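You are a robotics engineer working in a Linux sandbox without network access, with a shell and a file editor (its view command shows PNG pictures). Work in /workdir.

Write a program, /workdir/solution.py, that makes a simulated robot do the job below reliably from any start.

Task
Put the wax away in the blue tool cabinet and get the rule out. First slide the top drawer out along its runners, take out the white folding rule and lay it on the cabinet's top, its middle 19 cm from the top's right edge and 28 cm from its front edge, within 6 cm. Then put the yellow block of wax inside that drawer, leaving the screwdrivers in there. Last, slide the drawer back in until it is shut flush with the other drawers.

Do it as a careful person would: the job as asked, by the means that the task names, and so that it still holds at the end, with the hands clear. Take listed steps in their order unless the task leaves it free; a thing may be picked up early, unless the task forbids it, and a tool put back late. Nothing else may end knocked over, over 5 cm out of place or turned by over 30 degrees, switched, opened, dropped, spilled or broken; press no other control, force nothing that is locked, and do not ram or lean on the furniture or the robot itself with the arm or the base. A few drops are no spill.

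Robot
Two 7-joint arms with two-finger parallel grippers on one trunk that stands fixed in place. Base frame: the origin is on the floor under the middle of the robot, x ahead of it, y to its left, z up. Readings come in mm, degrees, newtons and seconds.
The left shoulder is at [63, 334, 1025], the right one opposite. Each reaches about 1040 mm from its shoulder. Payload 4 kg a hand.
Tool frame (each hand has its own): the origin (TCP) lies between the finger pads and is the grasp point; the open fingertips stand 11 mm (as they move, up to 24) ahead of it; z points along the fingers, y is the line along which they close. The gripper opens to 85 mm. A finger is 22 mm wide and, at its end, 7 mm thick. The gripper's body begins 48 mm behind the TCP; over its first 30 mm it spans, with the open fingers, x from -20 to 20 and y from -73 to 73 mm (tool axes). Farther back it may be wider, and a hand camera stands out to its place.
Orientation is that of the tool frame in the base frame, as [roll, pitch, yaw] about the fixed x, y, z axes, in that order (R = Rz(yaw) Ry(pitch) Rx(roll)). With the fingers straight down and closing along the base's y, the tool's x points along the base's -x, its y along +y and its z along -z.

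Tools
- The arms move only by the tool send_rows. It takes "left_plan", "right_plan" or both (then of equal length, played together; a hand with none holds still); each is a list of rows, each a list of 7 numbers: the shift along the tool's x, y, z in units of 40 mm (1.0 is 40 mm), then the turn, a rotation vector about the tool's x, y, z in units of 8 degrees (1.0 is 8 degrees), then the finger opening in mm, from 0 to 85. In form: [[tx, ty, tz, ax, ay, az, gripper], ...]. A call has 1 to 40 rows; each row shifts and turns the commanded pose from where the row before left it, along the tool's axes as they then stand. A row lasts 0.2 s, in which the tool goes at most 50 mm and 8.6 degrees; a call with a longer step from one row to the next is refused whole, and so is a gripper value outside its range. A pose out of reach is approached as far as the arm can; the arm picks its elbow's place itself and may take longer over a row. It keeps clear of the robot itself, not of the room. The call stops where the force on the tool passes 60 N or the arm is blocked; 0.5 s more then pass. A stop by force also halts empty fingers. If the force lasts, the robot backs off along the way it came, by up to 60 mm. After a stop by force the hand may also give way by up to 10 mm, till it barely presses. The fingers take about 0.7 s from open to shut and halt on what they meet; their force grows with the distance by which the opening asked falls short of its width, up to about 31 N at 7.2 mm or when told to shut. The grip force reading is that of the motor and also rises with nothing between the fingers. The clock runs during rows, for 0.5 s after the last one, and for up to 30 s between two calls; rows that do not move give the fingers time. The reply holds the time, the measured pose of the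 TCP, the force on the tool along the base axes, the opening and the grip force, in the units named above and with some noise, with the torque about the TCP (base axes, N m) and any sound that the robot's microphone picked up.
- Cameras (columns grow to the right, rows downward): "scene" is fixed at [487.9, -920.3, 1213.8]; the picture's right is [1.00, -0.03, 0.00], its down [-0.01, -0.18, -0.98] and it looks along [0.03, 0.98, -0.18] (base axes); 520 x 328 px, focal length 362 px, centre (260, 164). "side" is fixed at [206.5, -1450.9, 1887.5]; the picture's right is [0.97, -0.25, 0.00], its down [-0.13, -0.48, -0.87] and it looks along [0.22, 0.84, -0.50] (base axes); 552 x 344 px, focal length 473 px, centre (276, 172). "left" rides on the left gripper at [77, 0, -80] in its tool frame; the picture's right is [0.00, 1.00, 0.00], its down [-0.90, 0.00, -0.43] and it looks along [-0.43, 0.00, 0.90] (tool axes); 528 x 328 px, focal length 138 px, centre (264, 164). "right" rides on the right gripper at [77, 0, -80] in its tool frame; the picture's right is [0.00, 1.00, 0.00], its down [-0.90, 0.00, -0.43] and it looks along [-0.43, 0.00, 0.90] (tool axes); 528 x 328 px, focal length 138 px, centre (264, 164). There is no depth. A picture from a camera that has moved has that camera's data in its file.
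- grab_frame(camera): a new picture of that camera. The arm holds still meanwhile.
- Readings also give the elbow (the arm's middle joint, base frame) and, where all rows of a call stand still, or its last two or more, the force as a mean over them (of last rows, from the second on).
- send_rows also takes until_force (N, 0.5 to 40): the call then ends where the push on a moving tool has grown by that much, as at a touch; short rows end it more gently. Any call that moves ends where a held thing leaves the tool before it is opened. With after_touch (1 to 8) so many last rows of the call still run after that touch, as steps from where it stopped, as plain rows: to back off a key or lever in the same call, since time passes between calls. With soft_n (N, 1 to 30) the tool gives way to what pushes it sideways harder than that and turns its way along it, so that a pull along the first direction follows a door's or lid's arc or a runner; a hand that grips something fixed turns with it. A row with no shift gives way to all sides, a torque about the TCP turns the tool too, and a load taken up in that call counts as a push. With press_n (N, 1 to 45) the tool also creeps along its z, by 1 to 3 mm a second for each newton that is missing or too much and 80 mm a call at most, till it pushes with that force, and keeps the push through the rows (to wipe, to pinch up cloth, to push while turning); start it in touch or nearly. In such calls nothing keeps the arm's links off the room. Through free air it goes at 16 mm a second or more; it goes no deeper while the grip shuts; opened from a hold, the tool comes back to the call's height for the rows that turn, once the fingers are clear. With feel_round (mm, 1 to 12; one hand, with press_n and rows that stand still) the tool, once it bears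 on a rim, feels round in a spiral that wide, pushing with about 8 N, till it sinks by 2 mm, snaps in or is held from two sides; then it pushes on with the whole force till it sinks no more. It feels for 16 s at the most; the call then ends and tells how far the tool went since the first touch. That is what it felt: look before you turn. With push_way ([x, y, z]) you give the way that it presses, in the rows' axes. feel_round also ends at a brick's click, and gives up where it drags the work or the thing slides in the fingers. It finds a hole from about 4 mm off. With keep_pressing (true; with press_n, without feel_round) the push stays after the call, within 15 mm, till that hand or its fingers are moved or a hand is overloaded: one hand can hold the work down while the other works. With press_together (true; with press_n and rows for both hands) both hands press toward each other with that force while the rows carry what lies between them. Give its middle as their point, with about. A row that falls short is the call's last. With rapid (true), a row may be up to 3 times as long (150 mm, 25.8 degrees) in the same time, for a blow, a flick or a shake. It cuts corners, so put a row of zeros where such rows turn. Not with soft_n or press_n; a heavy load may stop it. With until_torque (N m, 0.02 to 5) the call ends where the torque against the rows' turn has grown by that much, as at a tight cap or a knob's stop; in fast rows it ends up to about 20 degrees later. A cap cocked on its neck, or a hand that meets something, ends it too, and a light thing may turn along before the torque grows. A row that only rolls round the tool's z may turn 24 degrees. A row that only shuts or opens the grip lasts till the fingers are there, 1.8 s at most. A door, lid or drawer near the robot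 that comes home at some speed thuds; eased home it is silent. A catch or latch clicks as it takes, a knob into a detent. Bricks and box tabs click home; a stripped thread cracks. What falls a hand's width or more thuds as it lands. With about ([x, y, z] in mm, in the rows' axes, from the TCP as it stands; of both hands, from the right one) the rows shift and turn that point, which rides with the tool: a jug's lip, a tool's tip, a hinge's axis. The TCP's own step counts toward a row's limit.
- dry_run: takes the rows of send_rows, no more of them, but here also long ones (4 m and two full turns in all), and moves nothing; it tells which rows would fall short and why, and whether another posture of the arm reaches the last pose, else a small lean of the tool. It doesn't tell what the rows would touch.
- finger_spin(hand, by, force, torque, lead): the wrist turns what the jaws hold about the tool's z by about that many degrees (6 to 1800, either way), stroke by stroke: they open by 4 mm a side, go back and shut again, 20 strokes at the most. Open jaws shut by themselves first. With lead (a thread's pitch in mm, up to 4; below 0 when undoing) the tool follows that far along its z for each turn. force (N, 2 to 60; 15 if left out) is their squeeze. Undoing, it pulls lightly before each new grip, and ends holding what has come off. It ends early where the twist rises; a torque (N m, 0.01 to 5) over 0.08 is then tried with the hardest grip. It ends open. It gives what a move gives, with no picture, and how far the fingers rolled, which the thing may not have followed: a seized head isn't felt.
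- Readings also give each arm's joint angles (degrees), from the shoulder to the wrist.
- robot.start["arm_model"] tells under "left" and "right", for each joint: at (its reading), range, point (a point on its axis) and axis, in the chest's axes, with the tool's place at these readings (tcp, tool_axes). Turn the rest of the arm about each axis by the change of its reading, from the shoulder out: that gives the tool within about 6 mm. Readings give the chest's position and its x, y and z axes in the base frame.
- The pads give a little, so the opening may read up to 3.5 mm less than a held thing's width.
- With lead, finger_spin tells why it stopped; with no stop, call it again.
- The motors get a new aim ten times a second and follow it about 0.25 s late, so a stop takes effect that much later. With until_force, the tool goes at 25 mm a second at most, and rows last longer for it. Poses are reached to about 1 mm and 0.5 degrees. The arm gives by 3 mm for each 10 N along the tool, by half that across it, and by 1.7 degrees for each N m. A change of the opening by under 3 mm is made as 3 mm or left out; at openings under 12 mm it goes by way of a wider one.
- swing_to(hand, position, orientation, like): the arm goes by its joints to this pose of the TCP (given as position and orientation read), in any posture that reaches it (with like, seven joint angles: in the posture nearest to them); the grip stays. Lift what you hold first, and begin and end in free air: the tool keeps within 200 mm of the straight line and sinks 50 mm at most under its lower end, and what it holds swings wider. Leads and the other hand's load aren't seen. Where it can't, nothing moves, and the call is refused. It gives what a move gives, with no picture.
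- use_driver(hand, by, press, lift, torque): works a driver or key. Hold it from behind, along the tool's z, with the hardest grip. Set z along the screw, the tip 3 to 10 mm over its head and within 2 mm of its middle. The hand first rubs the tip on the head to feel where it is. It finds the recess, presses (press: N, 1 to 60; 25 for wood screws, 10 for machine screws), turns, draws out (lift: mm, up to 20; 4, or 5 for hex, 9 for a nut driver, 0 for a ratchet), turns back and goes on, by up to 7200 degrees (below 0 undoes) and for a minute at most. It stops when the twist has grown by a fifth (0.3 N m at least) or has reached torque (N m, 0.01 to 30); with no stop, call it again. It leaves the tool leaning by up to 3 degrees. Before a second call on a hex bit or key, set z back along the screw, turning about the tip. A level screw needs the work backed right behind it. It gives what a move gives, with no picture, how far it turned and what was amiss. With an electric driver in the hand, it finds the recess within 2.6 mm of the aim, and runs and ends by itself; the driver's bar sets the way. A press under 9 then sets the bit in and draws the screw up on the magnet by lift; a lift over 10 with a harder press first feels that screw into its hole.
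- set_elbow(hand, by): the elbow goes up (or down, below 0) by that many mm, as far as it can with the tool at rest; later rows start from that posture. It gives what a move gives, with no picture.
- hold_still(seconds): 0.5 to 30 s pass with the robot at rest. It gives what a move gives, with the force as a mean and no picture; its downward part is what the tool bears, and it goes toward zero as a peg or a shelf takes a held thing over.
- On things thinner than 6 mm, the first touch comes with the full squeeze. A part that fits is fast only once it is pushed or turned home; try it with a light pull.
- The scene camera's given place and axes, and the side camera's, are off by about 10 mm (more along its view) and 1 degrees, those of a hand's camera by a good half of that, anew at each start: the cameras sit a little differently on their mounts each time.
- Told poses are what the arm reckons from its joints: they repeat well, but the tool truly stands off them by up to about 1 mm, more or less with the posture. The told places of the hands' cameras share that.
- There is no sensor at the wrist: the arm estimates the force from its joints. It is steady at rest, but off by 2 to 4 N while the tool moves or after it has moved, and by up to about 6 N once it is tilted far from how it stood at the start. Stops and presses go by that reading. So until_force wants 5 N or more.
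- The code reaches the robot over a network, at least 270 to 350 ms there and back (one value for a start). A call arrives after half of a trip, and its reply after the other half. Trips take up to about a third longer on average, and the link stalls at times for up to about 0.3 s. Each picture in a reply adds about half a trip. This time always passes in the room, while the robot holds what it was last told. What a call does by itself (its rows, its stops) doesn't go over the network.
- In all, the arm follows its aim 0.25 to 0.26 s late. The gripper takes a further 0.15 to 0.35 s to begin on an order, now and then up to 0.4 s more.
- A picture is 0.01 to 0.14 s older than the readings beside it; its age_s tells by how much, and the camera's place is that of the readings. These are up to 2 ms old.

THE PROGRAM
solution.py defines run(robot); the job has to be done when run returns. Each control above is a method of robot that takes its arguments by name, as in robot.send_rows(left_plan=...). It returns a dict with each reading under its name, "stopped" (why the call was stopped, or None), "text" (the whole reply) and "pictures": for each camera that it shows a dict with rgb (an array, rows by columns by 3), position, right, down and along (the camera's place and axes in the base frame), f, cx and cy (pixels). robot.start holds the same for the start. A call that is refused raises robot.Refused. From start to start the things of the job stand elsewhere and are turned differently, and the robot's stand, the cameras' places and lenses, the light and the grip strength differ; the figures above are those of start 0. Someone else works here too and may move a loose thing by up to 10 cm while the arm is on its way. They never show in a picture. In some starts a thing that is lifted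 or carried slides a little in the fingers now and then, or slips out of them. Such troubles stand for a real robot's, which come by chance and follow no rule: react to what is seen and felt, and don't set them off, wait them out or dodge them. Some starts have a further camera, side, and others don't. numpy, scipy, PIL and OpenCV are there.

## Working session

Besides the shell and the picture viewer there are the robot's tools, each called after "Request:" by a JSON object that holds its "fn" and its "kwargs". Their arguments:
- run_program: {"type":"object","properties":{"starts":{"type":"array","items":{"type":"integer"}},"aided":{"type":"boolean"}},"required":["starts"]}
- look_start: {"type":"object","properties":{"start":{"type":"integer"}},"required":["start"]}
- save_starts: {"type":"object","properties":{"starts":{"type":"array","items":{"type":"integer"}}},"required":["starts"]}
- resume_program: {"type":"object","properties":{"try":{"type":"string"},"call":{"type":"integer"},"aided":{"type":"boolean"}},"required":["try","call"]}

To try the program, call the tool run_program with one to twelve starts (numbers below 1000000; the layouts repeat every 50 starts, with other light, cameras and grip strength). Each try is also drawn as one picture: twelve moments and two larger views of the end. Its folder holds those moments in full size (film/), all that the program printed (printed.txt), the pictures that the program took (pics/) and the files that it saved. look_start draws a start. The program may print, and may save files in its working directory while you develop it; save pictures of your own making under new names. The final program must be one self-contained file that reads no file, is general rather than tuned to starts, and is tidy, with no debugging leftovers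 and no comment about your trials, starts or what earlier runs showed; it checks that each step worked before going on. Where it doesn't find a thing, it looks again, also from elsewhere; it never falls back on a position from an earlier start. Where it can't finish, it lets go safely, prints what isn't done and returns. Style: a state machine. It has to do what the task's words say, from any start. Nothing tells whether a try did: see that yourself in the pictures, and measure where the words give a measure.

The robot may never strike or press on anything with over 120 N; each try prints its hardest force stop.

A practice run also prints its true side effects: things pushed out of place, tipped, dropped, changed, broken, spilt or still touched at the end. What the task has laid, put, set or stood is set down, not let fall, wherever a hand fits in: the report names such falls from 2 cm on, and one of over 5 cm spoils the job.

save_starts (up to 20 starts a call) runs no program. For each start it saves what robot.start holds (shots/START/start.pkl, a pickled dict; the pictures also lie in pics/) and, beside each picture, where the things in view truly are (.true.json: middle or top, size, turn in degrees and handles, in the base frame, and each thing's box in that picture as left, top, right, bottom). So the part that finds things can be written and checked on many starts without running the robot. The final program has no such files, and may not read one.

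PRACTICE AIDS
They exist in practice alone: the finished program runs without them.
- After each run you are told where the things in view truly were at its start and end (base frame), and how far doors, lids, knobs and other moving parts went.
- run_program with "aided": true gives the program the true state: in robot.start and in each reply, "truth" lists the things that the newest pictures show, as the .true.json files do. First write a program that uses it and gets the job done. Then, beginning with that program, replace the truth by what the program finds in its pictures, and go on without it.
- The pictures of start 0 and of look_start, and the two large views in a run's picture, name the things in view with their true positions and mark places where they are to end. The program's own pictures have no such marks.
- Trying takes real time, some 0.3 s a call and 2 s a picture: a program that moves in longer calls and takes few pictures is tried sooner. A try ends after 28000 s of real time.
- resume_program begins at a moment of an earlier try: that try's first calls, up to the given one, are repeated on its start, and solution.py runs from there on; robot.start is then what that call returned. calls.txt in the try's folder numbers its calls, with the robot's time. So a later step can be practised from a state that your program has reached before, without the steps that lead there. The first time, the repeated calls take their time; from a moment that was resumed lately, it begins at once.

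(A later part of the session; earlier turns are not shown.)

```bash
cd /workdir; cat > summ.py <<'E'
import pickle,json,glob,os
for i in sorted(int(d) for d in os.listdir('shots')):
    s=pickle.load(open(f'shots/{i}/start.pkl','rb'))
    th={}
    for f in glob.glob(f'shots/{i}/pics/*.true.json'):
        for t in json.load(open(f))['things']: th[t['name']]=t
    print(i,list(s['pictures']),s['left_position'],s['right_position'],s['chest position'], s['left_orientation'], s['right_orientation'])
    print('    cams',[(c,p['f'],p['rgb'].shape[:2], p['position'].tolist()) for c,p in s['pictures'].items()])
    for n,t in th.items():
        print('    ',n,{k:v for k,v in t.items() if k not in('name','box','moves','tilt')})
E
python3 summ.py
```

```text
0 ['scene', 'right', 'left', 'side'] [321.2, 197.4, 1226.6] [356.1, -119.6, 1171.6] [0.0, -0.2, 1025.0] [179.9, 0.3, 179.9] [-180.0, 0.0, 180.0]
    cams [('scene', 362.1, (328, 520), [487.9, -920.3, 1213.8]), ('right', 137.7, (328, 528), [280.4, -119.6, 1250.7]), ('left', 137.7, (328, 528), [244.2, 198.2, 1306.4]), ('side', 472.6, (344, 552), [206.5, -1450.9, 1887.5])]
     top tool cabinet drawer {'centre': [609.0, 100.0, 841.0], 'handles': [[456.0, 100.0, 912.0]], 'axis': [-1.0, 0.0, 0.0], 'now': 0.0, 'shut_open': [0.0, 375.0]}
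     tool cabinet top {'top': [718.0, 100.0, 960.0], 'size': [656.0, 436.0], 'yaw': -90.0}
     beeswax block {'centre': [561.0, 125.0, 971.0], 'size': [60.0, 32.0, 22.0], 'yaw': 82.0, 'foot_top_z': [960.0, 982.0]}
     safety goggles {'centre': [699.0, 315.0, 997.0], 'size': [164.0, 159.0, 76.0], 'yaw': -75.0, 'foot_top_z': [959.0, 1036.0]}
1 ['scene', 'right', 'left', 'side'] [392.2, 238.1, 1165.3] [364.6, -95.6, 1137.7] [-0.0, 0.1, 1024.8] [-180.0, 0.0, 180.0] [-180.0, 0.0, 179.9]
    cams [('scene', 450.6, (328, 520), [217.8, -832.3, 1428.9]), ('right', 137.7, (328, 528), [288.7, -95.7, 1216.8]), ('left', 137.7, (328, 528), [315.7, 239.1, 1245.6]), ('side', 472.6, (344, 552), [398.7, -744.3, 2130.5])]
     top tool cabinet drawer {'centre': [609.0, 100.0, 841.0], 'handles': [[456.0, 100.0, 912.0]], 'axis': [-1.0, 0.0, 0.0], 'now': 0.0, 'shut_open': [0.0, 375.0]}
     tool cabinet top {'top': [718.0, 100.0, 960.0], 'size': [656.0, 436.0], 'yaw': -90.0}
     beeswax block {'centre': [524.0, 28.0, 971.0], 'size': [60.0, 32.0, 22.0], 'yaw': -63.0, 'foot_top_z': [960.0, 982.0]}
     safety goggles {'centre': [597.0, 200.0, 997.0], 'size': [164.0, 159.0, 76.0], 'yaw': -75.0, 'foot_top_z': [959.0, 1036.0]}
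2 ['scene', 'right', 'left', 'side'] [368.4, 275.6, 1138.1] [369.3, -70.7, 1138.2] [-0.1, 0.1, 1024.8] [-180.0, 0.1, 179.9] [180.0, 0.0, 180.0]
    cams [('scene', 444.5, (328, 520), [222.4, -806.0, 1365.3]), ('right', 137.7, (328, 528), [293.3, -70.1, 1217.0]), ('left', 137.7, (328, 528), [290.8, 276.8, 1218.1]), ('side', 472.6, (344, 552), [273.1, -780.6, 2043.5])]
     top tool cabinet drawer {'centre': [609.0, 150.0, 841.0], 'handles': [[456.0, 150.0, 912.0]], 'axis': [-1.0, 0.0, 0.0], 'now': 0.0, 'shut_open': [0.0, 375.0]}
     tool cabinet top {'top': [718.0, 150.0, 960.0], 'size': [656.0, 436.0], 'yaw': -90.0}
     beeswax block {'centre': [718.0, 168.0, 971.0], 'size': [60.0, 32.0, 22.0], 'yaw': -82.0, 'foot_top_z': [960.0, 982.0]}
     safety goggles {'centre': [699.0, 351.0, 997.0], 'size': [164.0, 159.0, 76.0], 'yaw': -75.0, 'foot_top_z': [959.0, 1036.0]}
3 ['scene', 'right', 'left', 'side'] [295.6, 233.0, 1234.9] [369.7, -65.7, 1138.5] [0.0, 0.1, 1024.7] [-179.9, 0.0, -180.0] [179.9, -0.1, 180.0]
    cams [('scene', 434.7, (328, 520), [217.6, -789.1, 1241.1]), ('right', 137.7, (328, 528), [293.8, -65.6, 1217.8]), ('left', 137.7, (328, 528), [218.8, 233.8, 1315.2]), ('side', 472.6, (344, 552), [495.0, -651.8, 2121.6])]
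     top tool cabinet drawer {'centre': [609.0, 200.0, 841.0], 'handles': [[456.0, 200.0, 912.0]], 'axis': [-1.0, 0.0, 0.0], 'now': 0.0, 'shut_open': [0.0, 375.0]}
     tool cabinet top {'top': [718.0, 200.0, 960.0], 'size': [656.0, 436.0], 'yaw': -90.0}
     beeswax block {'centre': [581.0, 24.0, 971.0], 'size': [60.0, 32.0, 22.0], 'yaw': -76.0, 'foot_top_z': [960.0, 982.0]}
     safety goggles {'centre': [663.0, 300.0, 997.0], 'size': [164.0, 159.0, 76.0], 'yaw': -75.0, 'foot_top_z': [959.0, 1036.0]}
4 ['scene', 'right', 'left', 'side'] [374.1, -37.7, 1138.5] [397.4, -463.1, 1138.0] [-0.1, -0.2, 1024.7] [-179.9, 0.0, -180.0] [179.9, 0.1, -180.0]
    cams [('scene', 383.3, (328, 520), [-111.2, -1077.8, 1212.8]), ('right', 137.7, (328, 528), [320.3, -464.1, 1217.0]), ('left', 137.7, (328, 528), [297.7, -38.2, 1218.8]), ('side', 446.2, (344, 552), [487.7, 386.1, 1875.8])]
     top tool cabinet drawer {'centre': [537.0, -324.0, 841.0], 'handles': [[429.0, -216.0, 912.0]], 'axis': [-0.71, 0.71, 0.0], 'now': 0.0, 'shut_open': [0.0, 375.0]}
     tool cabinet top {'top': [614.0, -402.0, 960.0], 'size': [656.0, 436.0], 'yaw': -135.0}
     beeswax block {'centre': [497.0, -313.0, 971.0], 'size': [60.0, 32.0, 22.0], 'yaw': 124.0, 'foot_top_z': [960.0, 982.0]}
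     safety goggles {'centre': [761.0, -228.0, 997.0], 'size': [164.0, 159.0, 76.0], 'yaw': -120.0, 'foot_top_z': [959.0, 1036.0]}
5 ['scene', 'right', 'left', 'side'] [347.4, 301.2, 1194.7] [369.7, -64.9, 1137.9] [-0.1, 0.0, 1024.8] [180.0, 0.2, 180.0] [-180.0, -0.2, 180.0]
    cams [('scene', 354.6, (328, 520), [131.7, -765.2, 1236.6]), ('right', 137.7, (328, 528), [293.5, -64.3, 1217.1]), ('left', 137.7, (328, 528), [268.2, 302.0, 1274.0]), ('side', 472.6, (344, 552), [502.0, -1313.0, 1975.4])]
     top tool cabinet drawer {'centre': [609.0, 200.0, 841.0], 'handles': [[456.0, 200.0, 912.0]], 'axis': [-1.0, 0.0, 0.0], 'now': 0.0, 'shut_open': [0.0, 375.0]}
     tool cabinet top {'top': [718.0, 200.0, 960.0], 'size': [656.0, 436.0], 'yaw': -90.0}
     beeswax block {'centre': [555.0, 153.0, 971.0], 'size': [60.0, 32.0, 22.0], 'yaw': -134.0, 'foot_top_z': [960.0, 982.0]}
     safety goggles {'centre': [699.0, 355.0, 997.0], 'size': [164.0, 159.0, 76.0], 'yaw': -75.0, 'foot_top_z': [959.0, 1036.0]}
6 ['scene', 'right', 'left', 'side'] [326.6, 557.9, 1181.4] [400.3, -227.0, 1138.4] [0.1, 0.0, 1024.6] [179.9, -0.1, 179.8] [-180.0, 0.1, -180.0]
    cams [('scene', 412.6, (328, 520), [149.5, -838.7, 1275.9]), ('right', 137.7, (328, 528), [324.0, -226.6, 1217.0]), ('left', 137.7, (328, 528), [249.8, 558.9, 1261.5]), ('side', 242.9, (344, 552), [618.8, 154.3, 2087.5])]
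     top tool cabinet drawer {'centre': [609.0, 100.0, 841.0], 'handles': [[456.0, 100.0, 912.0]], 'axis': [-1.0, 0.0, 0.0], 'now': 0.0, 'shut_open': [0.0, 375.0]}
     tool cabinet top {'top': [718.0, 100.0, 960.0], 'size': [656.0, 436.0], 'yaw': -90.0}
     beeswax block {'centre': [596.0, -116.0, 971.0], 'size': [60.0, 32.0, 22.0], 'yaw': -129.0, 'foot_top_z': [960.0, 982.0]}
7 ['scene', 'right', 'left', 'side'] [428.3, 168.5, 1137.7] [335.3, -170.9, 1206.9] [0.1, -0.2, 1024.7] [180.0, 0.0, 180.0] [180.0, 0.0, -180.0]
    cams [('scene', 365.7, (328, 520), [470.9, -872.0, 1394.7]), ('right', 137.7, (328, 528), [257.3, -170.3, 1285.9]), ('left', 137.7, (328, 528), [350.2, 167.7, 1218.2]), ('side', 472.6, (344, 552), [389.7, -1271.4, 2173.1])]
     top tool cabinet drawer {'centre': [659.0, 100.0, 841.0], 'handles': [[506.0, 100.0, 912.0]], 'axis': [-1.0, 0.0, 0.0], 'now': 0.0, 'shut_open': [0.0, 375.0]}
     tool cabinet top {'top': [768.0, 100.0, 960.0], 'size': [656.0, 436.0], 'yaw': -90.0}
     beeswax block {'centre': [601.0, -100.0, 971.0], 'size': [60.0, 32.0, 22.0], 'yaw': 28.0, 'foot_top_z': [960.0, 982.0]}
     safety goggles {'centre': [648.0, 200.0, 997.0], 'size': [164.0, 159.0, 76.0], 'yaw': -75.0, 'foot_top_z': [959.0, 1036.0]}
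8 ['scene', 'right', 'left', 'side'] [408.2, 212.4, 1138.6] [358.8, -112.6, 1160.7] [0.2, 0.0, 1024.9] [180.0, 0.2, 180.0] [-180.0, 0.0, -180.0]
    cams [('scene', 418.1, (328, 520), [175.7, -782.5, 1227.9]), ('right', 137.7, (328, 528), [283.1, -112.5, 1239.6]), ('left', 137.7, (328, 528), [330.9, 213.7, 1218.6]), ('side', 472.6, (344, 552), [112.0, -1246.6, 2025.4])]
     top tool cabinet drawer {'centre': [609.0, 200.0, 841.0], 'handles': [[456.0, 200.0, 912.0]], 'axis': [-1.0, 0.0, 0.0], 'now': 0.0, 'shut_open': [0.0, 375.0]}
     tool cabinet top {'top': [718.0, 200.0, 960.0], 'size': [656.0, 436.0], 'yaw': -90.0}
     beeswax block {'centre': [588.0, -31.0, 971.0], 'size': [60.0, 32.0, 22.0], 'yaw': 42.0, 'foot_top_z': [960.0, 982.0]}
     safety goggles {'centre': [699.0, 389.0, 997.0], 'size': [164.0, 159.0, 76.0], 'yaw': -75.0, 'foot_top_z': [959.0, 1036.0]}
9 ['scene', 'right', 'left', 'side'] [287.3, 242.8, 1239.2] [366.1, -85.4, 1182.4] [0.1, -0.0, 1024.8] [180.0, -0.1, 179.9] [179.9, 0.0, -179.9]
    cams [('scene', 450.6, (328, 520), [202.1, -808.2, 1343.5]), ('right', 137.7, (328, 528), [293.0, -86.0, 1255.2]), ('left', 137.7, (328, 528), [211.2, 243.6, 1319.6]), ('side', 472.6, (344, 552), [531.1, -977.7, 1831.1])]
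     top tool cabinet drawer {'centre': [609.0, 150.0, 841.0], 'handles': [[456.0, 150.0, 912.0]], 'axis': [-1.0, 0.0, 0.0], 'now': 0.0, 'shut_open': [0.0, 375.0]}
     tool cabinet top {'top': [718.0, 150.0, 960.0], 'size': [656.0, 436.0], 'yaw': -90.0}
     beeswax block {'centre': [610.0, 93.0, 971.0], 'size': [60.0, 32.0, 22.0], 'yaw': -2.0, 'foot_top_z': [960.0, 982.0]}
10 ['scene', 'right', 'left', 'side'] [338.7, 163.8, 1209.9] [349.9, -138.3, 1162.1] [0.1, -0.1, 1025.0] [-180.0, 0.0, -180.0] [-180.0, 0.0, -180.0]
    cams [('scene', 450.6, (328, 520), [453.4, -1623.0, 1506.6]), ('right', 137.7, (328, 528), [273.0, -137.0, 1240.9]), ('left', 137.7, (328, 528), [260.5, 164.3, 1289.9]), ('side', 472.6, (344, 552), [297.7, -936.7, 1941.0])]
     top tool cabinet drawer {'centre': [609.0, 100.0, 841.0], 'handles': [[456.0, 100.0, 912.0]], 'axis': [-1.0, 0.0, 0.0], 'now': 0.0, 'shut_open': [0.0, 375.0]}
     tool cabinet top {'top': [718.0, 100.0, 960.0], 'size': [656.0, 436.0], 'yaw': -90.0}
     beeswax block {'centre': [541.0, 39.0, 971.0], 'size': [60.0, 32.0, 22.0], 'yaw': -63.0, 'foot_top_z': [960.0, 982.0]}
     safety goggles {'centre': [626.0, 200.0, 997.0], 'size': [164.0, 159.0, 76.0], 'yaw': -75.0, 'foot_top_z': [959.0, 1036.0]}
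11 ['scene', 'right', 'left', 'side'] [350.7, 297.8, 1200.5] [373.1, -43.8, 1225.7] [0.1, 0.0, 1024.9] [180.0, 0.1, -180.0] [-180.0, -0.1, -179.9]
    cams [('scene', 394.9, (328, 520), [414.3, -813.3, 1241.4]), ('right', 137.7, (328, 528), [296.7, -45.1, 1304.8]), ('left', 137.7, (328, 528), [274.9, 297.8, 1280.6]), ('side', 472.6, (344, 552), [443.4, -455.4, 1831.2])]
     top tool cabinet drawer {'centre': [609.0, 200.0, 841.0], 'handles': [[456.0, 200.0, 912.0]], 'axis': [-1.0, 0.0, 0.0], 'now': 0.0, 'shut_open': [0.0, 375.0]}
     tool cabinet top {'top': [718.0, 200.0, 960.0], 'size': [656.0, 436.0], 'yaw': -90.0}
     beeswax block {'centre': [609.0, 125.0, 971.0], 'size': [60.0, 32.0, 22.0], 'yaw': -86.0, 'foot_top_z': [960.0, 982.0]}
     safety goggles {'centre': [602.0, 300.0, 997.0], 'size': [164.0, 159.0, 76.0], 'yaw': -75.0, 'foot_top_z': [959.0, 1036.0]}
12 ['scene', 'right', 'left', 'side'] [381.2, 257.4, 1165.6] [366.9, -82.4, 1137.8] [-0.0, -0.0, 1024.8] [180.0, 0.0, 180.0] [-180.0, 0.0, -180.0]
    cams [('scene', 362.3, (328, 520), [74.6, -784.0, 1190.4]), ('right', 137.7, (328, 528), [290.4, -83.1, 1217.0]), ('left', 137.7, (328, 528), [305.2, 257.5, 1245.7]), ('side', 472.6, (344, 552), [326.3, -1298.6, 2060.7])]
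     top tool cabinet drawer {'centre': [659.0, 150.0, 841.0], 'handles': [[506.0, 150.0, 912.0]], 'axis': [-1.0, 0.0, 0.0], 'now': 0.0, 'shut_open': [0.0, 375.0]}
     tool cabinet top {'top': [768.0, 150.0, 960.0], 'size': [656.0, 436.0], 'yaw': -90.0}
     beeswax block {'centre': [726.0, 186.0, 971.0], 'size': [60.0, 32.0, 22.0], 'yaw': 3.0, 'foot_top_z': [960.0, 982.0]}
     safety goggles {'centre': [749.0, 341.0, 997.0], 'size': [164.0, 159.0, 76.0], 'yaw': -75.0, 'foot_top_z': [959.0, 1036.0]}
13 ['scene', 'right', 'left', 'side'] [419.4, 189.3, 1138.3] [426.3, -172.8, 1137.9] [0.1, 0.1, 1024.7] [-179.9, 0.1, 179.9] [-180.0, 0.0, -180.0]
    cams [('scene', 380.8, (328, 520), [550.8, -858.5, 1413.7]), ('right', 137.7, (328, 528), [349.3, -173.8, 1217.4]), ('left', 137.7, (328, 528), [343.2, 189.3, 1218.4]), ('side', 472.6, (344, 552), [241.2, -931.4, 1937.7])]
     top tool cabinet drawer {'centre': [609.0, 100.0, 841.0], 'handles': [[456.0, 100.0, 912.0]], 'axis': [-1.0, 0.0, 0.0], 'now': 0.0, 'shut_open': [0.0, 375.0]}
     tool cabinet top {'top': [718.0, 100.0, 960.0], 'size': [656.0, 436.0], 'yaw': -90.0}
     beeswax block {'centre': [564.0, -191.0, 971.0], 'size': [60.0, 32.0, 22.0], 'yaw': -110.0, 'foot_top_z': [960.0, 982.0]}
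     safety goggles {'centre': [699.0, 291.0, 997.0], 'size': [164.0, 159.0, 76.0], 'yaw': -75.0, 'foot_top_z': [959.0, 1036.0]}
14 ['scene', 'right', 'left', 'side'] [307.1, 217.8, 1212.2] [371.8, -55.9, 1182.9] [0.0, 0.1, 1024.8] [180.0, 0.0, 180.0] [180.0, 0.0, -180.0]
    cams [('scene', 360.5, (328, 520), [452.9, -823.3, 1384.7]), ('right', 137.7, (328, 528), [294.3, -56.8, 1261.9]), ('left', 137.7, (328, 528), [230.1, 216.8, 1292.4]), ('side', 472.6, (344, 552), [240.6, -760.3, 2055.0])]
     top tool cabinet drawer {'centre': [609.0, 150.0, 841.0], 'handles': [[456.0, 150.0, 912.0]], 'axis': [-1.0, 0.0, 0.0], 'now': 0.0, 'shut_open': [0.0, 375.0]}
     tool cabinet top {'top': [718.0, 150.0, 960.0], 'size': [656.0, 436.0], 'yaw': -90.0}
     beeswax block {'centre': [627.0, 166.0, 971.0], 'size': [60.0, 32.0, 22.0], 'yaw': 15.0, 'foot_top_z': [960.0, 982.0]}
     safety goggles {'centre': [699.0, 317.0, 997.0], 'size': [164.0, 159.0, 76.0], 'yaw': -75.0, 'foot_top_z': [959.0, 1036.0]}
15 ['scene', 'right', 'left', 'side'] [379.4, 258.9, 1137.3] [456.5, -49.1, 1172.6] [-0.2, 0.0, 1024.9] [179.9, -0.1, 179.7] [179.9, -0.1, -179.8]
    cams [('scene', 413.4, (328, 520), [369.6, -856.4, 1263.9]), ('right', 137.7, (328, 528), [378.6, -49.5, 1251.7]), ('left', 137.7, (328, 528), [302.6, 258.3, 1217.6]), ('side', 472.6, (344, 552), [240.9, -1174.2, 2210.4])]
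     top tool cabinet drawer {'centre': [609.0, 150.0, 841.0], 'handles': [[456.0, 150.0, 912.0]], 'axis': [-1.0, 0.0, 0.0], 'now': 0.0, 'shut_open': [0.0, 375.0]}
     tool cabinet top {'top': [718.0, 150.0, 960.0], 'size': [656.0, 436.0], 'yaw': -90.0}
     beeswax block {'centre': [585.0, 188.0, 971.0], 'size': [60.0, 32.0, 22.0], 'yaw': 70.0, 'foot_top_z': [960.0, 982.0]}
     safety goggles {'centre': [699.0, 370.0, 997.0], 'size': [164.0, 159.0, 76.0], 'yaw': -75.0, 'foot_top_z': [959.0, 1036.0]}
16 ['scene', 'right', 'left', 'side'] [394.9, 235.6, 1138.3] [416.9, -194.4, 1138.1] [0.0, 0.0, 1024.7] [180.0, 0.0, 179.9] [-180.0, 0.0, 180.0]
    cams [('scene', 360.6, (328, 520), [495.0, -926.4, 1187.0]), ('right', 137.7, (328, 528), [339.7, -193.6, 1217.2]), ('left', 137.7, (328, 528), [317.1, 235.5, 1218.3]), ('side', 472.6, (344, 552), [310.2, -1015.2, 1836.7])]
     top tool cabinet drawer {'centre': [659.0, 100.0, 841.0], 'handles': [[506.0, 100.0, 912.0]], 'axis': [-1.0, 0.0, 0.0], 'now': 0.0, 'shut_open': [0.0, 375.0]}
     tool cabinet top {'top': [768.0, 100.0, 960.0], 'size': [656.0, 436.0], 'yaw': -90.0}
     beeswax block {'centre': [660.0, 49.0, 971.0], 'size': [60.0, 32.0, 22.0], 'yaw': 77.0, 'foot_top_z': [960.0, 982.0]}
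     safety goggles {'centre': [749.0, 308.0, 997.0], 'size': [164.0, 159.0, 76.0], 'yaw': -75.0, 'foot_top_z': [959.0, 1036.0]}
17 ['scene', 'right', 'left', 'side'] [306.9, 217.5, 1249.7] [373.0, -50.4, 1178.3] [-0.1, 0.0, 1024.7] [-180.0, 0.0, -180.0] [179.9, 0.0, 179.9]
    cams [('scene', 444.7, (328, 520), [192.9, -889.1, 1216.0]), ('right', 137.7, (328, 528), [295.5, -51.2, 1257.2]), ('left', 137.7, (328, 528), [230.7, 216.8, 1330.2]), ('side', 404.0, (344, 552), [330.2, -524.8, 1849.2])]
     top tool cabinet drawer {'centre': [609.0, 100.0, 841.0], 'handles': [[456.0, 100.0, 912.0]], 'axis': [-1.0, 0.0, 0.0], 'now': 0.0, 'shut_open': [0.0, 375.0]}
     tool cabinet top {'top': [718.0, 100.0, 960.0], 'size': [656.0, 436.0], 'yaw': -90.0}
     beeswax block {'centre': [560.0, 176.0, 971.0], 'size': [60.0, 32.0, 22.0], 'yaw': -7.0, 'foot_top_z': [960.0, 982.0]}
18 ['scene', 'right', 'left', 'side'] [434.4, 326.6, 1138.2] [371.3, -61.0, 1138.0] [-0.1, -0.2, 1024.8] [180.0, 0.1, 180.0] [180.0, 0.0, -180.0]
    cams [('scene', 431.5, (328, 520), [405.4, -839.8, 1330.8]), ('right', 137.7, (328, 528), [294.8, -60.1, 1216.9]), ('left', 137.7, (328, 528), [356.8, 327.6, 1218.5]), ('side', 472.6, (344, 552), [535.4, -1235.2, 2151.8])]
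     top tool cabinet drawer {'centre': [609.0, 150.0, 841.0], 'handles': [[456.0, 150.0, 912.0]], 'axis': [-1.0, 0.0, 0.0], 'now': 0.0, 'shut_open': [0.0, 375.0]}
     tool cabinet top {'top': [718.0, 150.0, 960.0], 'size': [656.0, 436.0], 'yaw': -90.0}
     beeswax block {'centre': [716.0, 230.0, 971.0], 'size': [60.0, 32.0, 22.0], 'yaw': 173.0, 'foot_top_z': [960.0, 982.0]}
     safety goggles {'centre': [699.0, 374.0, 997.0], 'size': [164.0, 159.0, 76.0], 'yaw': -75.0, 'foot_top_z': [959.0, 1036.0]}
19 ['scene', 'right', 'left', 'side'] [397.8, 229.8, 1137.7] [370.3, -67.5, 1188.5] [0.0, 0.0, 1024.8] [180.0, -0.1, 179.9] [-180.0, 0.0, 179.9]
    cams [('scene', 412.6, (328, 520), [278.4, -778.8, 1439.4]), ('right', 137.7, (328, 528), [292.6, -67.3, 1267.6]), ('left', 137.7, (328, 528), [320.6, 229.3, 1218.1]), ('side', 472.6, (344, 552), [-6.3, -1315.5, 1923.1])]
     top tool cabinet drawer {'centre': [659.0, 150.0, 841.0], 'handles': [[506.0, 150.0, 912.0]], 'axis': [-1.0, 0.0, 0.0], 'now': 0.0, 'shut_open': [0.0, 375.0]}
     tool cabinet top {'top': [768.0, 150.0, 960.0], 'size': [656.0, 436.0], 'yaw': -90.0}
     beeswax block {'centre': [624.0, 22.0, 971.0], 'size': [60.0, 32.0, 22.0], 'yaw': -135.0, 'foot_top_z': [960.0, 982.0]}
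     safety goggles {'centre': [692.0, 250.0, 997.0], 'size': [164.0, 159.0, 76.0], 'yaw': -75.0, 'foot_top_z': [959.0, 1036.0]}
20 ['scene', 'right', 'left', 'side'] [319.5, 199.0, 1222.9] [440.4, -132.0, 1138.1] [-0.1, 0.0, 1024.8] [180.0, 0.0, 180.0] [180.0, 0.0, -180.0]
    cams [('scene', 376.1, (328, 520), [568.9, -859.2, 1403.2]), ('right', 137.7, (328, 528), [362.4, -132.1, 1216.9]), ('left', 137.7, (328, 528), [242.0, 197.9, 1303.2]), ('side', 472.6, (344, 552), [229.9, -1299.5, 2120.9])]
     top tool cabinet drawer {'centre': [609.0, 100.0, 841.0], 'handles': [[456.0, 100.0, 912.0]], 'axis': [-1.0, 0.0, 0.0], 'now': 0.0, 'shut_open': [0.0, 375.0]}
     tool cabinet top {'top': [718.0, 100.0, 960.0], 'size': [656.0, 436.0], 'yaw': -90.0}
     beeswax block {'centre': [529.0, 87.0, 971.0], 'size': [60.0, 32.0, 22.0], 'yaw': -94.0, 'foot_top_z': [960.0, 982.0]}
     safety goggles {'centre': [699.0, 322.0, 997.0], 'size': [164.0, 159.0, 76.0], 'yaw': -75.0, 'foot_top_z': [959.0, 1036.0]}
21 ['scene', 'right', 'left', 'side'] [404.3, 218.9, 1138.0] [417.5, -193.5, 1138.2] [0.0, 0.2, 1024.7] [-180.0, -0.1, -179.9] [-180.0, 0.0, 180.0]
    cams [('scene', 357.0, (328, 520), [367.1, -833.3, 1326.6]), ('right', 137.7, (328, 528), [339.1, -193.6, 1217.0]), ('left', 137.7, (328, 528), [327.0, 217.8, 1218.1]), ('side', 472.6, (344, 552), [192.7, -1386.1, 1882.3])]
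     top tool cabinet drawer {'centre': [709.0, 150.0, 841.0], 'handles': [[556.0, 150.0, 912.0]], 'axis': [-1.0, 0.0, 0.0], 'now': 0.0, 'shut_open': [0.0, 375.0]}
     tool cabinet top {'top': [818.0, 150.0, 960.0], 'size': [656.0, 436.0], 'yaw': -90.0}
     beeswax block {'centre': [704.0, -121.0, 971.0], 'size': [60.0, 32.0, 22.0], 'yaw': -153.0, 'foot_top_z': [960.0, 982.0]}
     safety goggles {'centre': [799.0, 349.0, 997.0], 'size': [164.0, 159.0, 76.0], 'yaw': -75.0, 'foot_top_z': [959.0, 1036.0]}
22 ['scene', 'right', 'left', 'side'] [324.5, 190.8, 1232.1] [347.4, -144.2, 1206.4] [0.3, -0.1, 1024.8] [-179.9, 0.0, 180.0] [-180.0, 0.2, 179.9]
    cams [('scene', 358.1, (328, 520), [331.8, -784.9, 1429.9]), ('right', 137.7, (328, 528), [271.2, -144.6, 1285.2]), ('left', 137.7, (328, 528), [248.1, 191.7, 1312.3]), ('side', 472.6, (344, 552), [-79.6, -1258.3, 1940.5])]
     top tool cabinet drawer {'centre': [709.0, 150.0, 841.0], 'handles': [[556.0, 150.0, 912.0]], 'axis': [-1.0, 0.0, 0.0], 'now': 0.0, 'shut_open': [0.0, 375.0]}
     tool cabinet top {'top': [818.0, 150.0, 960.0], 'size': [656.0, 436.0], 'yaw': -90.0}
     beeswax block {'centre': [647.0, -7.0, 971.0], 'size': [60.0, 32.0, 22.0], 'yaw': 177.0, 'foot_top_z': [960.0, 982.0]}
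23 ['scene', 'right', 'left', 'side'] [360.2, 108.7, 1174.7] [339.1, -163.4, 1204.4] [-0.1, -0.1, 1024.9] [180.0, 0.0, -180.0] [180.0, 0.0, -180.0]
    cams [('scene', 450.6, (328, 520), [30.9, -1172.9, 1446.2]), ('right', 137.7, (328, 528), [263.1, -163.2, 1283.6]), ('left', 137.7, (328, 528), [283.4, 109.7, 1254.9]), ('side', 472.6, (344, 552), [-26.5, -1309.9, 2043.7])]
     top tool cabinet drawer {'centre': [709.0, 50.0, 841.0], 'handles': [[556.0, 50.0, 912.0]], 'axis': [-1.0, 0.0, 0.0], 'now': 0.0, 'shut_open': [0.0, 375.0]}
     tool cabinet top {'top': [818.0, 50.0, 960.0], 'size': [656.0, 436.0], 'yaw': -90.0}
     beeswax block {'centre': [664.0, -44.0, 971.0], 'size': [60.0, 32.0, 22.0], 'yaw': -64.0, 'foot_top_z': [960.0, 982.0]}
24 ['scene', 'right', 'left', 'side'] [391.0, 376.8, 1171.0] [366.9, -82.0, 1191.1] [0.1, -0.1, 1024.9] [-179.8, 0.0, -179.9] [-180.0, 0.0, -179.9]
    cams [('scene', 446.0, (328, 520), [203.5, -792.4, 1385.7]), ('right', 137.7, (328, 528), [289.9, -83.3, 1270.2]), ('left', 137.7, (328, 528), [316.4, 376.7, 1249.1]), ('side', 472.6, (344, 552), [247.2, -1249.6, 2120.7])]
     top tool cabinet drawer {'centre': [609.0, 150.0, 841.0], 'handles': [[456.0, 150.0, 912.0]], 'axis': [-1.0, 0.0, 0.0], 'now': 0.0, 'shut_open': [0.0, 375.0]}
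     tool cabinet top {'top': [718.0, 150.0, 960.0], 'size': [656.0, 436.0], 'yaw': -90.0}
     beeswax block {'centre': [625.0, 192.0, 971.0], 'size': [60.0, 32.0, 22.0], 'yaw': 174.0, 'foot_top_z': [960.0, 982.0]}
     safety goggles {'centre': [699.0, 372.0, 997.0], 'size': [164.0, 159.0, 76.0], 'yaw': -75.0, 'foot_top_z': [959.0, 1036.0]}
25 ['scene', 'right', 'left', 'side'] [319.9, 197.4, 1226.5] [363.1, -97.9, 1137.7] [-0.1, -0.0, 1025.0] [-180.0, 0.0, 180.0] [180.0, 0.0, 180.0]
    cams [('scene', 390.9, (328, 520), [292.6, -780.0, 1330.0]), ('right', 137.7, (328, 528), [285.6, -97.9, 1217.1]), ('left', 137.7, (328, 528), [243.1, 196.8, 1306.7]), ('side', 426.3, (344, 552), [259.0, -99.0, 2004.1])]
     top tool cabinet drawer {'centre': [609.0, 200.0, 841.0], 'handles': [[456.0, 200.0, 912.0]], 'axis': [-1.0, 0.0, 0.0], 'now': 0.0, 'shut_open': [0.0, 375.0]}
     tool cabinet top {'top': [718.0, 200.0, 960.0], 'size': [656.0, 436.0], 'yaw': -90.0}
     beeswax block {'centre': [550.0, 35.0, 971.0], 'size': [60.0, 32.0, 22.0], 'yaw': -13.0, 'foot_top_z': [960.0, 982.0]}
     safety goggles {'centre': [607.0, 300.0, 997.0], 'size': [164.0, 159.0, 76.0], 'yaw': -75.0, 'foot_top_z': [959.0, 1036.0]}
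26 ['scene', 'right', 'left', 'side'] [319.7, 198.1, 1213.1] [367.0, -82.2, 1182.5] [-0.0, -0.1, 1024.8] [180.0, 0.0, -180.0] [180.0, 0.0, 179.9]
    cams [('scene', 450.6, (328, 520), [192.3, -831.0, 1252.3]), ('right', 137.7, (328, 528), [289.4, -83.0, 1261.6]), ('left', 137.7, (328, 528), [243.3, 197.1, 1293.3]), ('side', 472.6, (344, 552), [394.7, -1368.2, 1969.6])]
     top tool cabinet drawer {'centre': [609.0, 150.0, 841.0], 'handles': [[456.0, 150.0, 912.0]], 'axis': [-1.0, 0.0, 0.0], 'now': 0.0, 'shut_open': [0.0, 375.0]}
     tool cabinet top {'top': [718.0, 150.0, 960.0], 'size': [656.0, 436.0], 'yaw': -90.0}
     beeswax block {'centre': [804.0, 185.0, 971.0], 'size': [60.0, 32.0, 22.0], 'yaw': -48.0, 'foot_top_z': [960.0, 982.0]}
     safety goggles {'centre': [699.0, 384.0, 997.0], 'size': [164.0, 159.0, 76.0], 'yaw': -75.0, 'foot_top_z': [959.0, 1036.0]}
27 ['scene', 'right', 'left', 'side'] [455.5, -62.0, 1137.9] [266.1, -375.0, 1233.6] [-0.1, 0.1, 1024.9] [180.0, 0.0, 180.0] [-180.0, 0.0, -180.0]
    cams [('scene', 450.6, (328, 520), [-355.5, -1253.9, 1360.3]), ('right', 137.7, (328, 528), [189.7, -376.2, 1312.6]), ('left', 137.7, (328, 528), [379.9, -62.0, 1218.2]), ('side', 472.6, (344, 552), [-124.5, -656.1, 1732.0])]
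     top tool cabinet drawer {'centre': [607.0, -324.0, 841.0], 'handles': [[499.0, -216.0, 912.0]], 'axis': [-0.71, 0.71, 0.0], 'now': 0.0, 'shut_open': [0.0, 375.0]}
     tool cabinet top {'top': [685.0, -402.0, 960.0], 'size': [656.0, 436.0], 'yaw': -135.0}
     beeswax block {'centre': [753.0, -443.0, 971.0], 'size': [60.0, 32.0, 22.0], 'yaw': 30.0, 'foot_top_z': [960.0, 982.0]}
     safety goggles {'centre': [818.0, -241.0, 997.0], 'size': [164.0, 159.0, 76.0], 'yaw': -120.0, 'foot_top_z': [959.0, 1036.0]}
28 ['scene', 'right', 'left', 'side'] [301.9, 224.5, 1239.7] [372.3, -54.8, 1187.3] [0.1, -0.0, 1024.6] [180.0, 0.0, -180.0] [-180.0, 0.0, -180.0]
    cams [('scene', 417.3, (328, 520), [260.6, -863.0, 1335.2]), ('right', 137.7, (328, 528), [296.0, -55.0, 1266.7]), ('left', 137.7, (328, 528), [225.7, 225.4, 1319.8]), ('side', 472.6, (344, 552), [348.5, -1345.2, 2069.7])]
     top tool cabinet drawer {'centre': [659.0, 100.0, 841.0], 'handles': [[506.0, 100.0, 912.0]], 'axis': [-1.0, 0.0, 0.0], 'now': 0.0, 'shut_open': [0.0, 375.0]}
     tool cabinet top {'top': [768.0, 100.0, 960.0], 'size': [656.0, 436.0], 'yaw': -90.0}
     beeswax block {'centre': [589.0, 224.0, 971.0], 'size': [60.0, 32.0, 22.0], 'yaw': -170.0, 'foot_top_z': [960.0, 982.0]}
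29 ['scene', 'right', 'left', 'side'] [334.7, 171.8, 1209.8] [365.4, -88.5, 1137.5] [0.0, -0.3, 1024.8] [180.0, 0.0, -180.0] [180.0, 0.0, -179.9]
    cams [('scene', 450.6, (328, 520), [130.9, -836.9, 1352.4]), ('right', 137.7, (328, 528), [288.8, -88.0, 1217.1]), ('left', 137.7, (328, 528), [257.1, 172.2, 1290.1]), ('side', 472.6, (344, 552), [214.4, -917.7, 1946.0])]
     top tool cabinet drawer {'centre': [609.0, 100.0, 841.0], 'handles': [[456.0, 100.0, 912.0]], 'axis': [-1.0, 0.0, 0.0], 'now': 0.0, 'shut_open': [0.0, 375.0]}
     tool cabinet top {'top': [718.0, 100.0, 960.0], 'size': [656.0, 436.0], 'yaw': -90.0}
     beeswax block {'centre': [536.0, -8.0, 971.0], 'size': [60.0, 32.0, 22.0], 'yaw': -160.0, 'foot_top_z': [960.0, 982.0]}
     safety goggles {'centre': [643.0, 200.0, 997.0], 'size': [164.0, 159.0, 76.0], 'yaw': -75.0, 'foot_top_z': [959.0, 1036.0]}
```

```bash
cd /workdir; mkdir -p view; cat > mont.py <<'E'
import sys,cv2,numpy as np
cam=sys.argv[1]; ids=[int(a) for a in sys.argv[2].split(',')]; cols=int(sys.argv[3]) if len(sys.argv)>3 else 3
ims=[]
for i in ids:
    im=cv2.imread(f'shots/{i}/pics/000_{cam}.png'); cv2.putText(im,str(i),(5,20),0,0.7,(0,255,255),2); ims.append(im)
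while len(ims)%cols: ims.append(ims[0]*0)
cv2.imwrite(f'view/m_{cam}.png',np.vstack([np.hstack(ims[k:k+cols]) for k in range(0,len(ims),cols)]))
E
python3 mont.py side 1,3,4,6,11,17,25,27,23; python3 mont.py right 1,3,4,6,11,17,25,27,23;python3 mont.py scene 1,3,4,6,11,17,25,27,23
```

```text
(no output)
```

View /workdir/view/m_side.png

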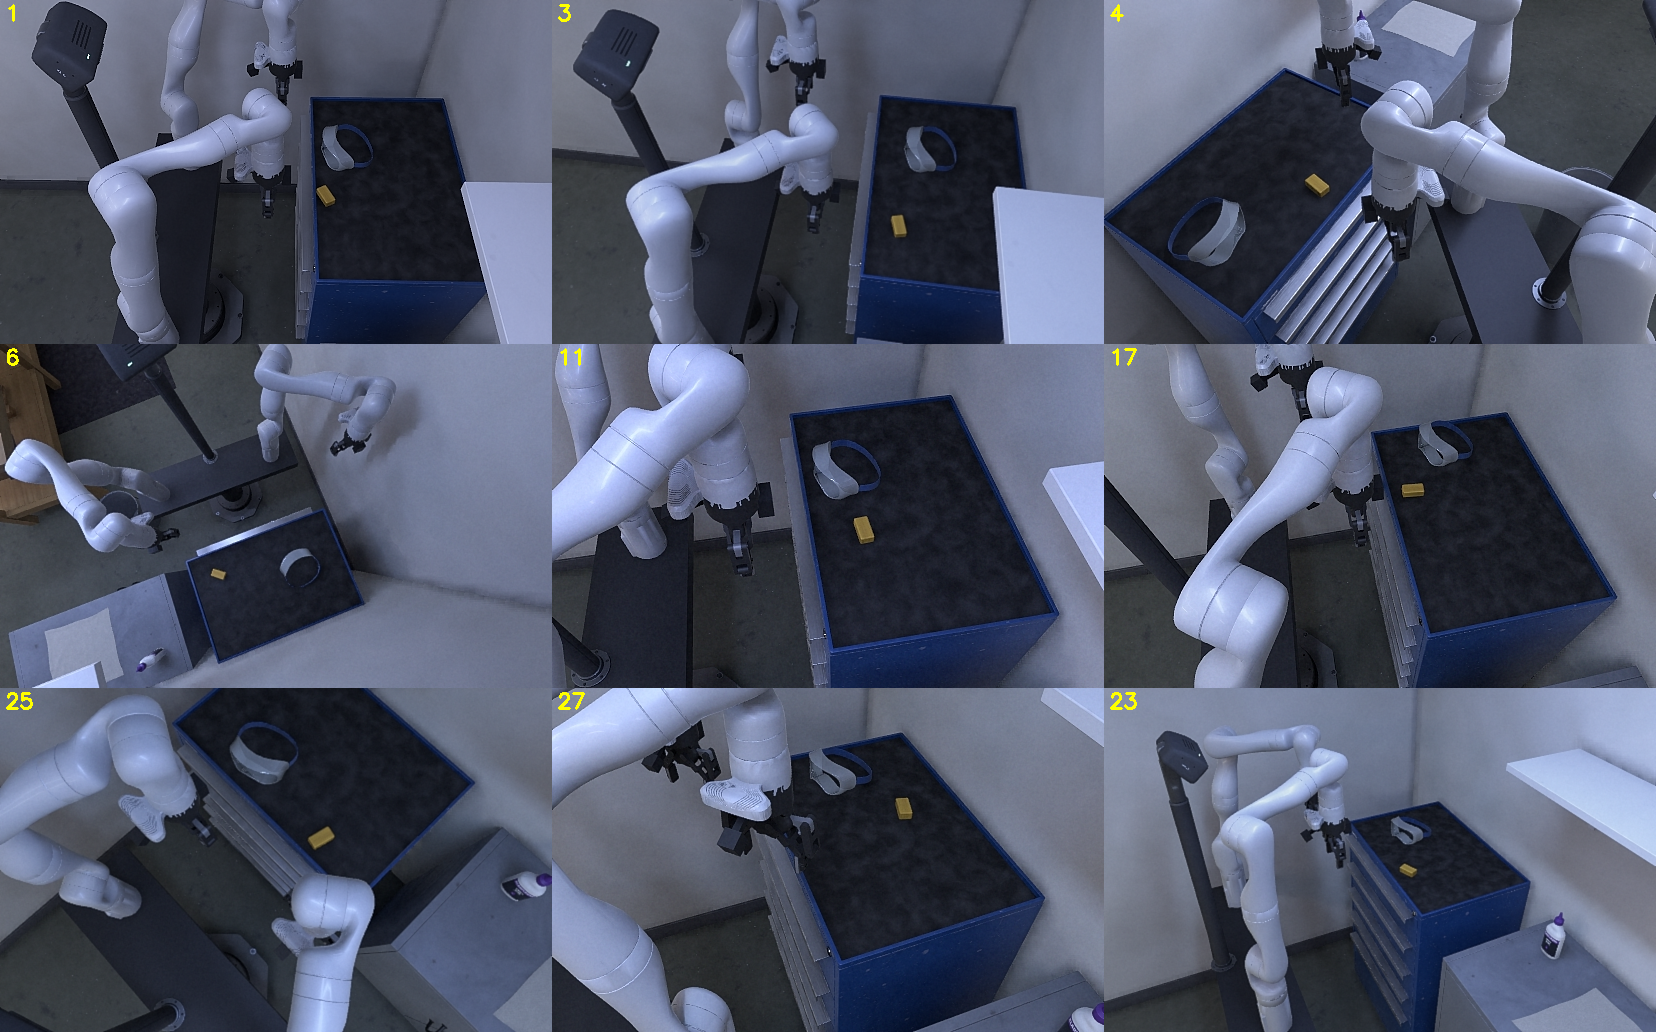

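View /workdir/view/m_right.png

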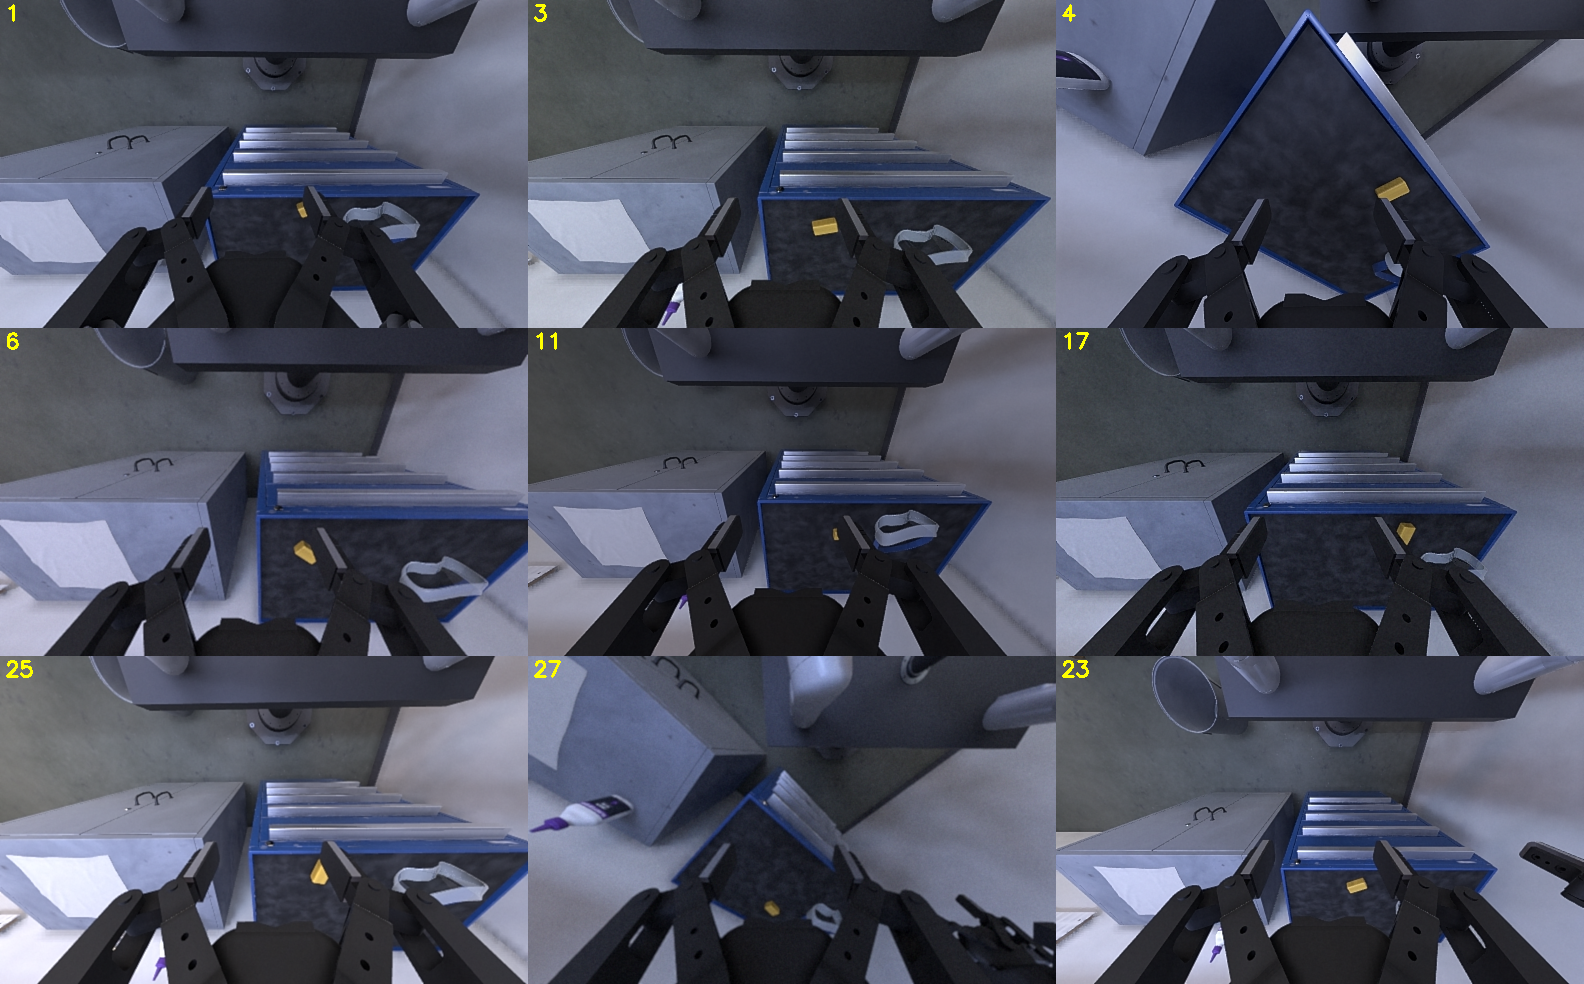

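View /workdir/view/m_scene.png

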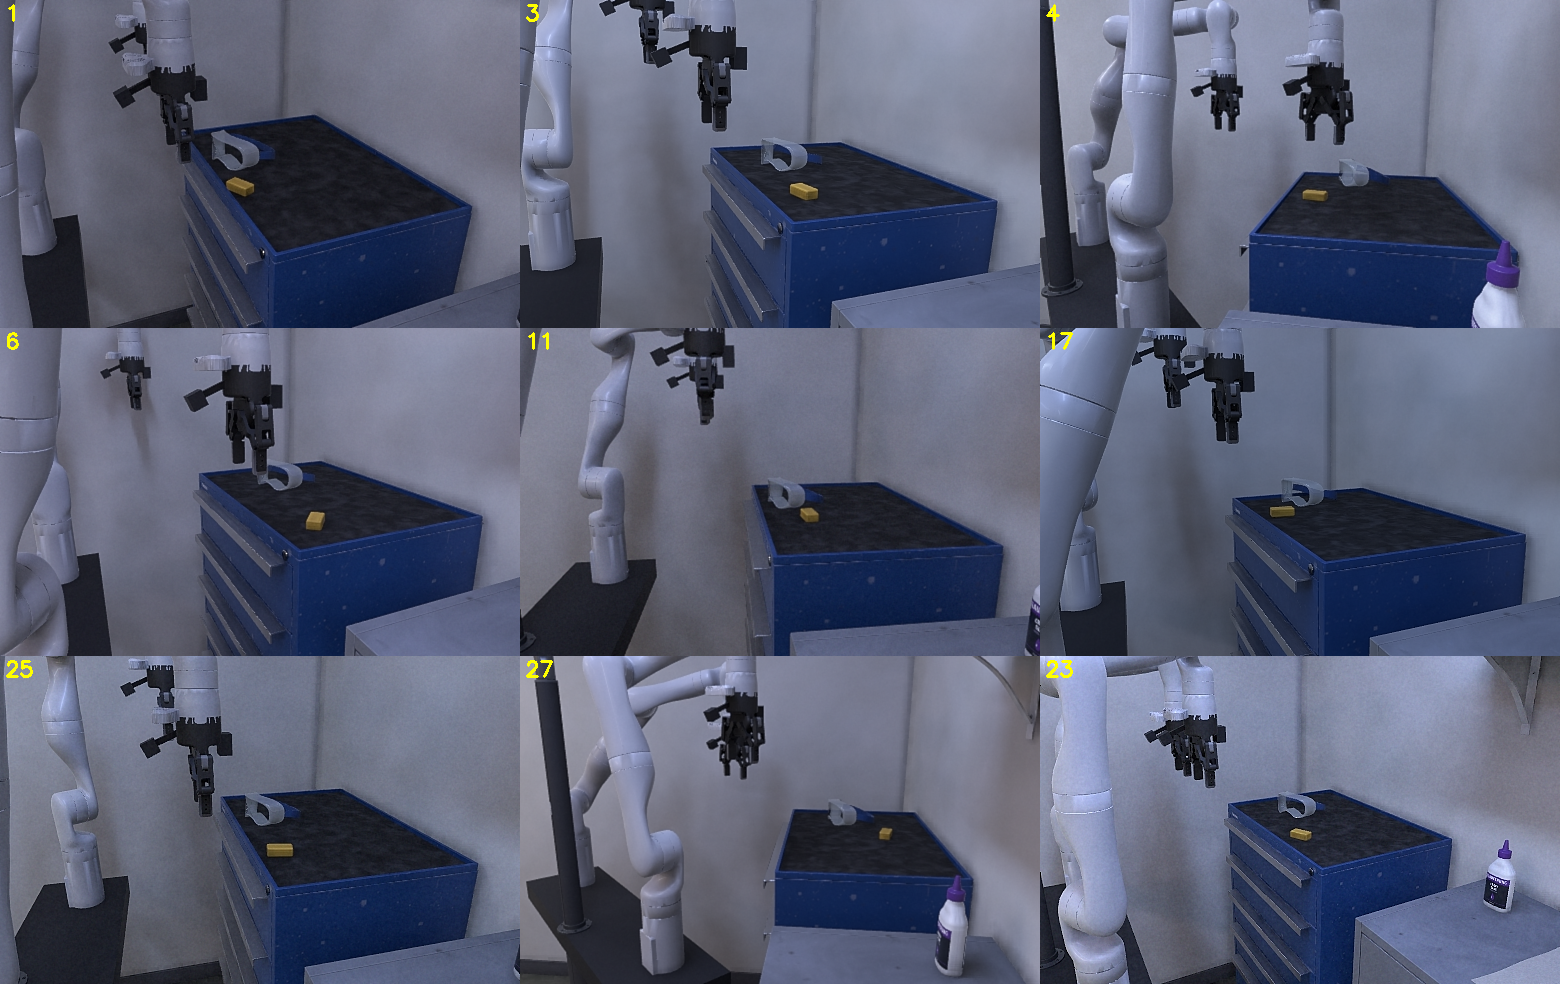

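```bash
cd /workdir; python3 -c "
import cv2,numpy as np
def c(i,cam,x0,y0,w,h,s):
    im=cv2.imread(f'shots/{i}/pics/000_{cam}.png')[y0:y0+h,x0:x0+w]
    im=np.clip((im/255.)**0.6*255,0,255).astype('uint8')
    return cv2.resize(im,None,fx=s,fy=s,interpolation=cv2.INTER_CUBIC)
a=c(4,'scene',180,215,70,70,7); b=c(6,'scene',240,195,70,70,7); d=c(27,'scene',220,195,70,70,7)
e=c(3,'scene',215,195,70,70,7); f=c(4,'side',140,265,70,70,7); g=c(4,'right',240,5,70,70,7)
cv2.imwrite('view/z.png',np.vstack([np.hstack([a,b,d]),np.hstack([e,f,g])]))
"
```

```text
(no output)
```

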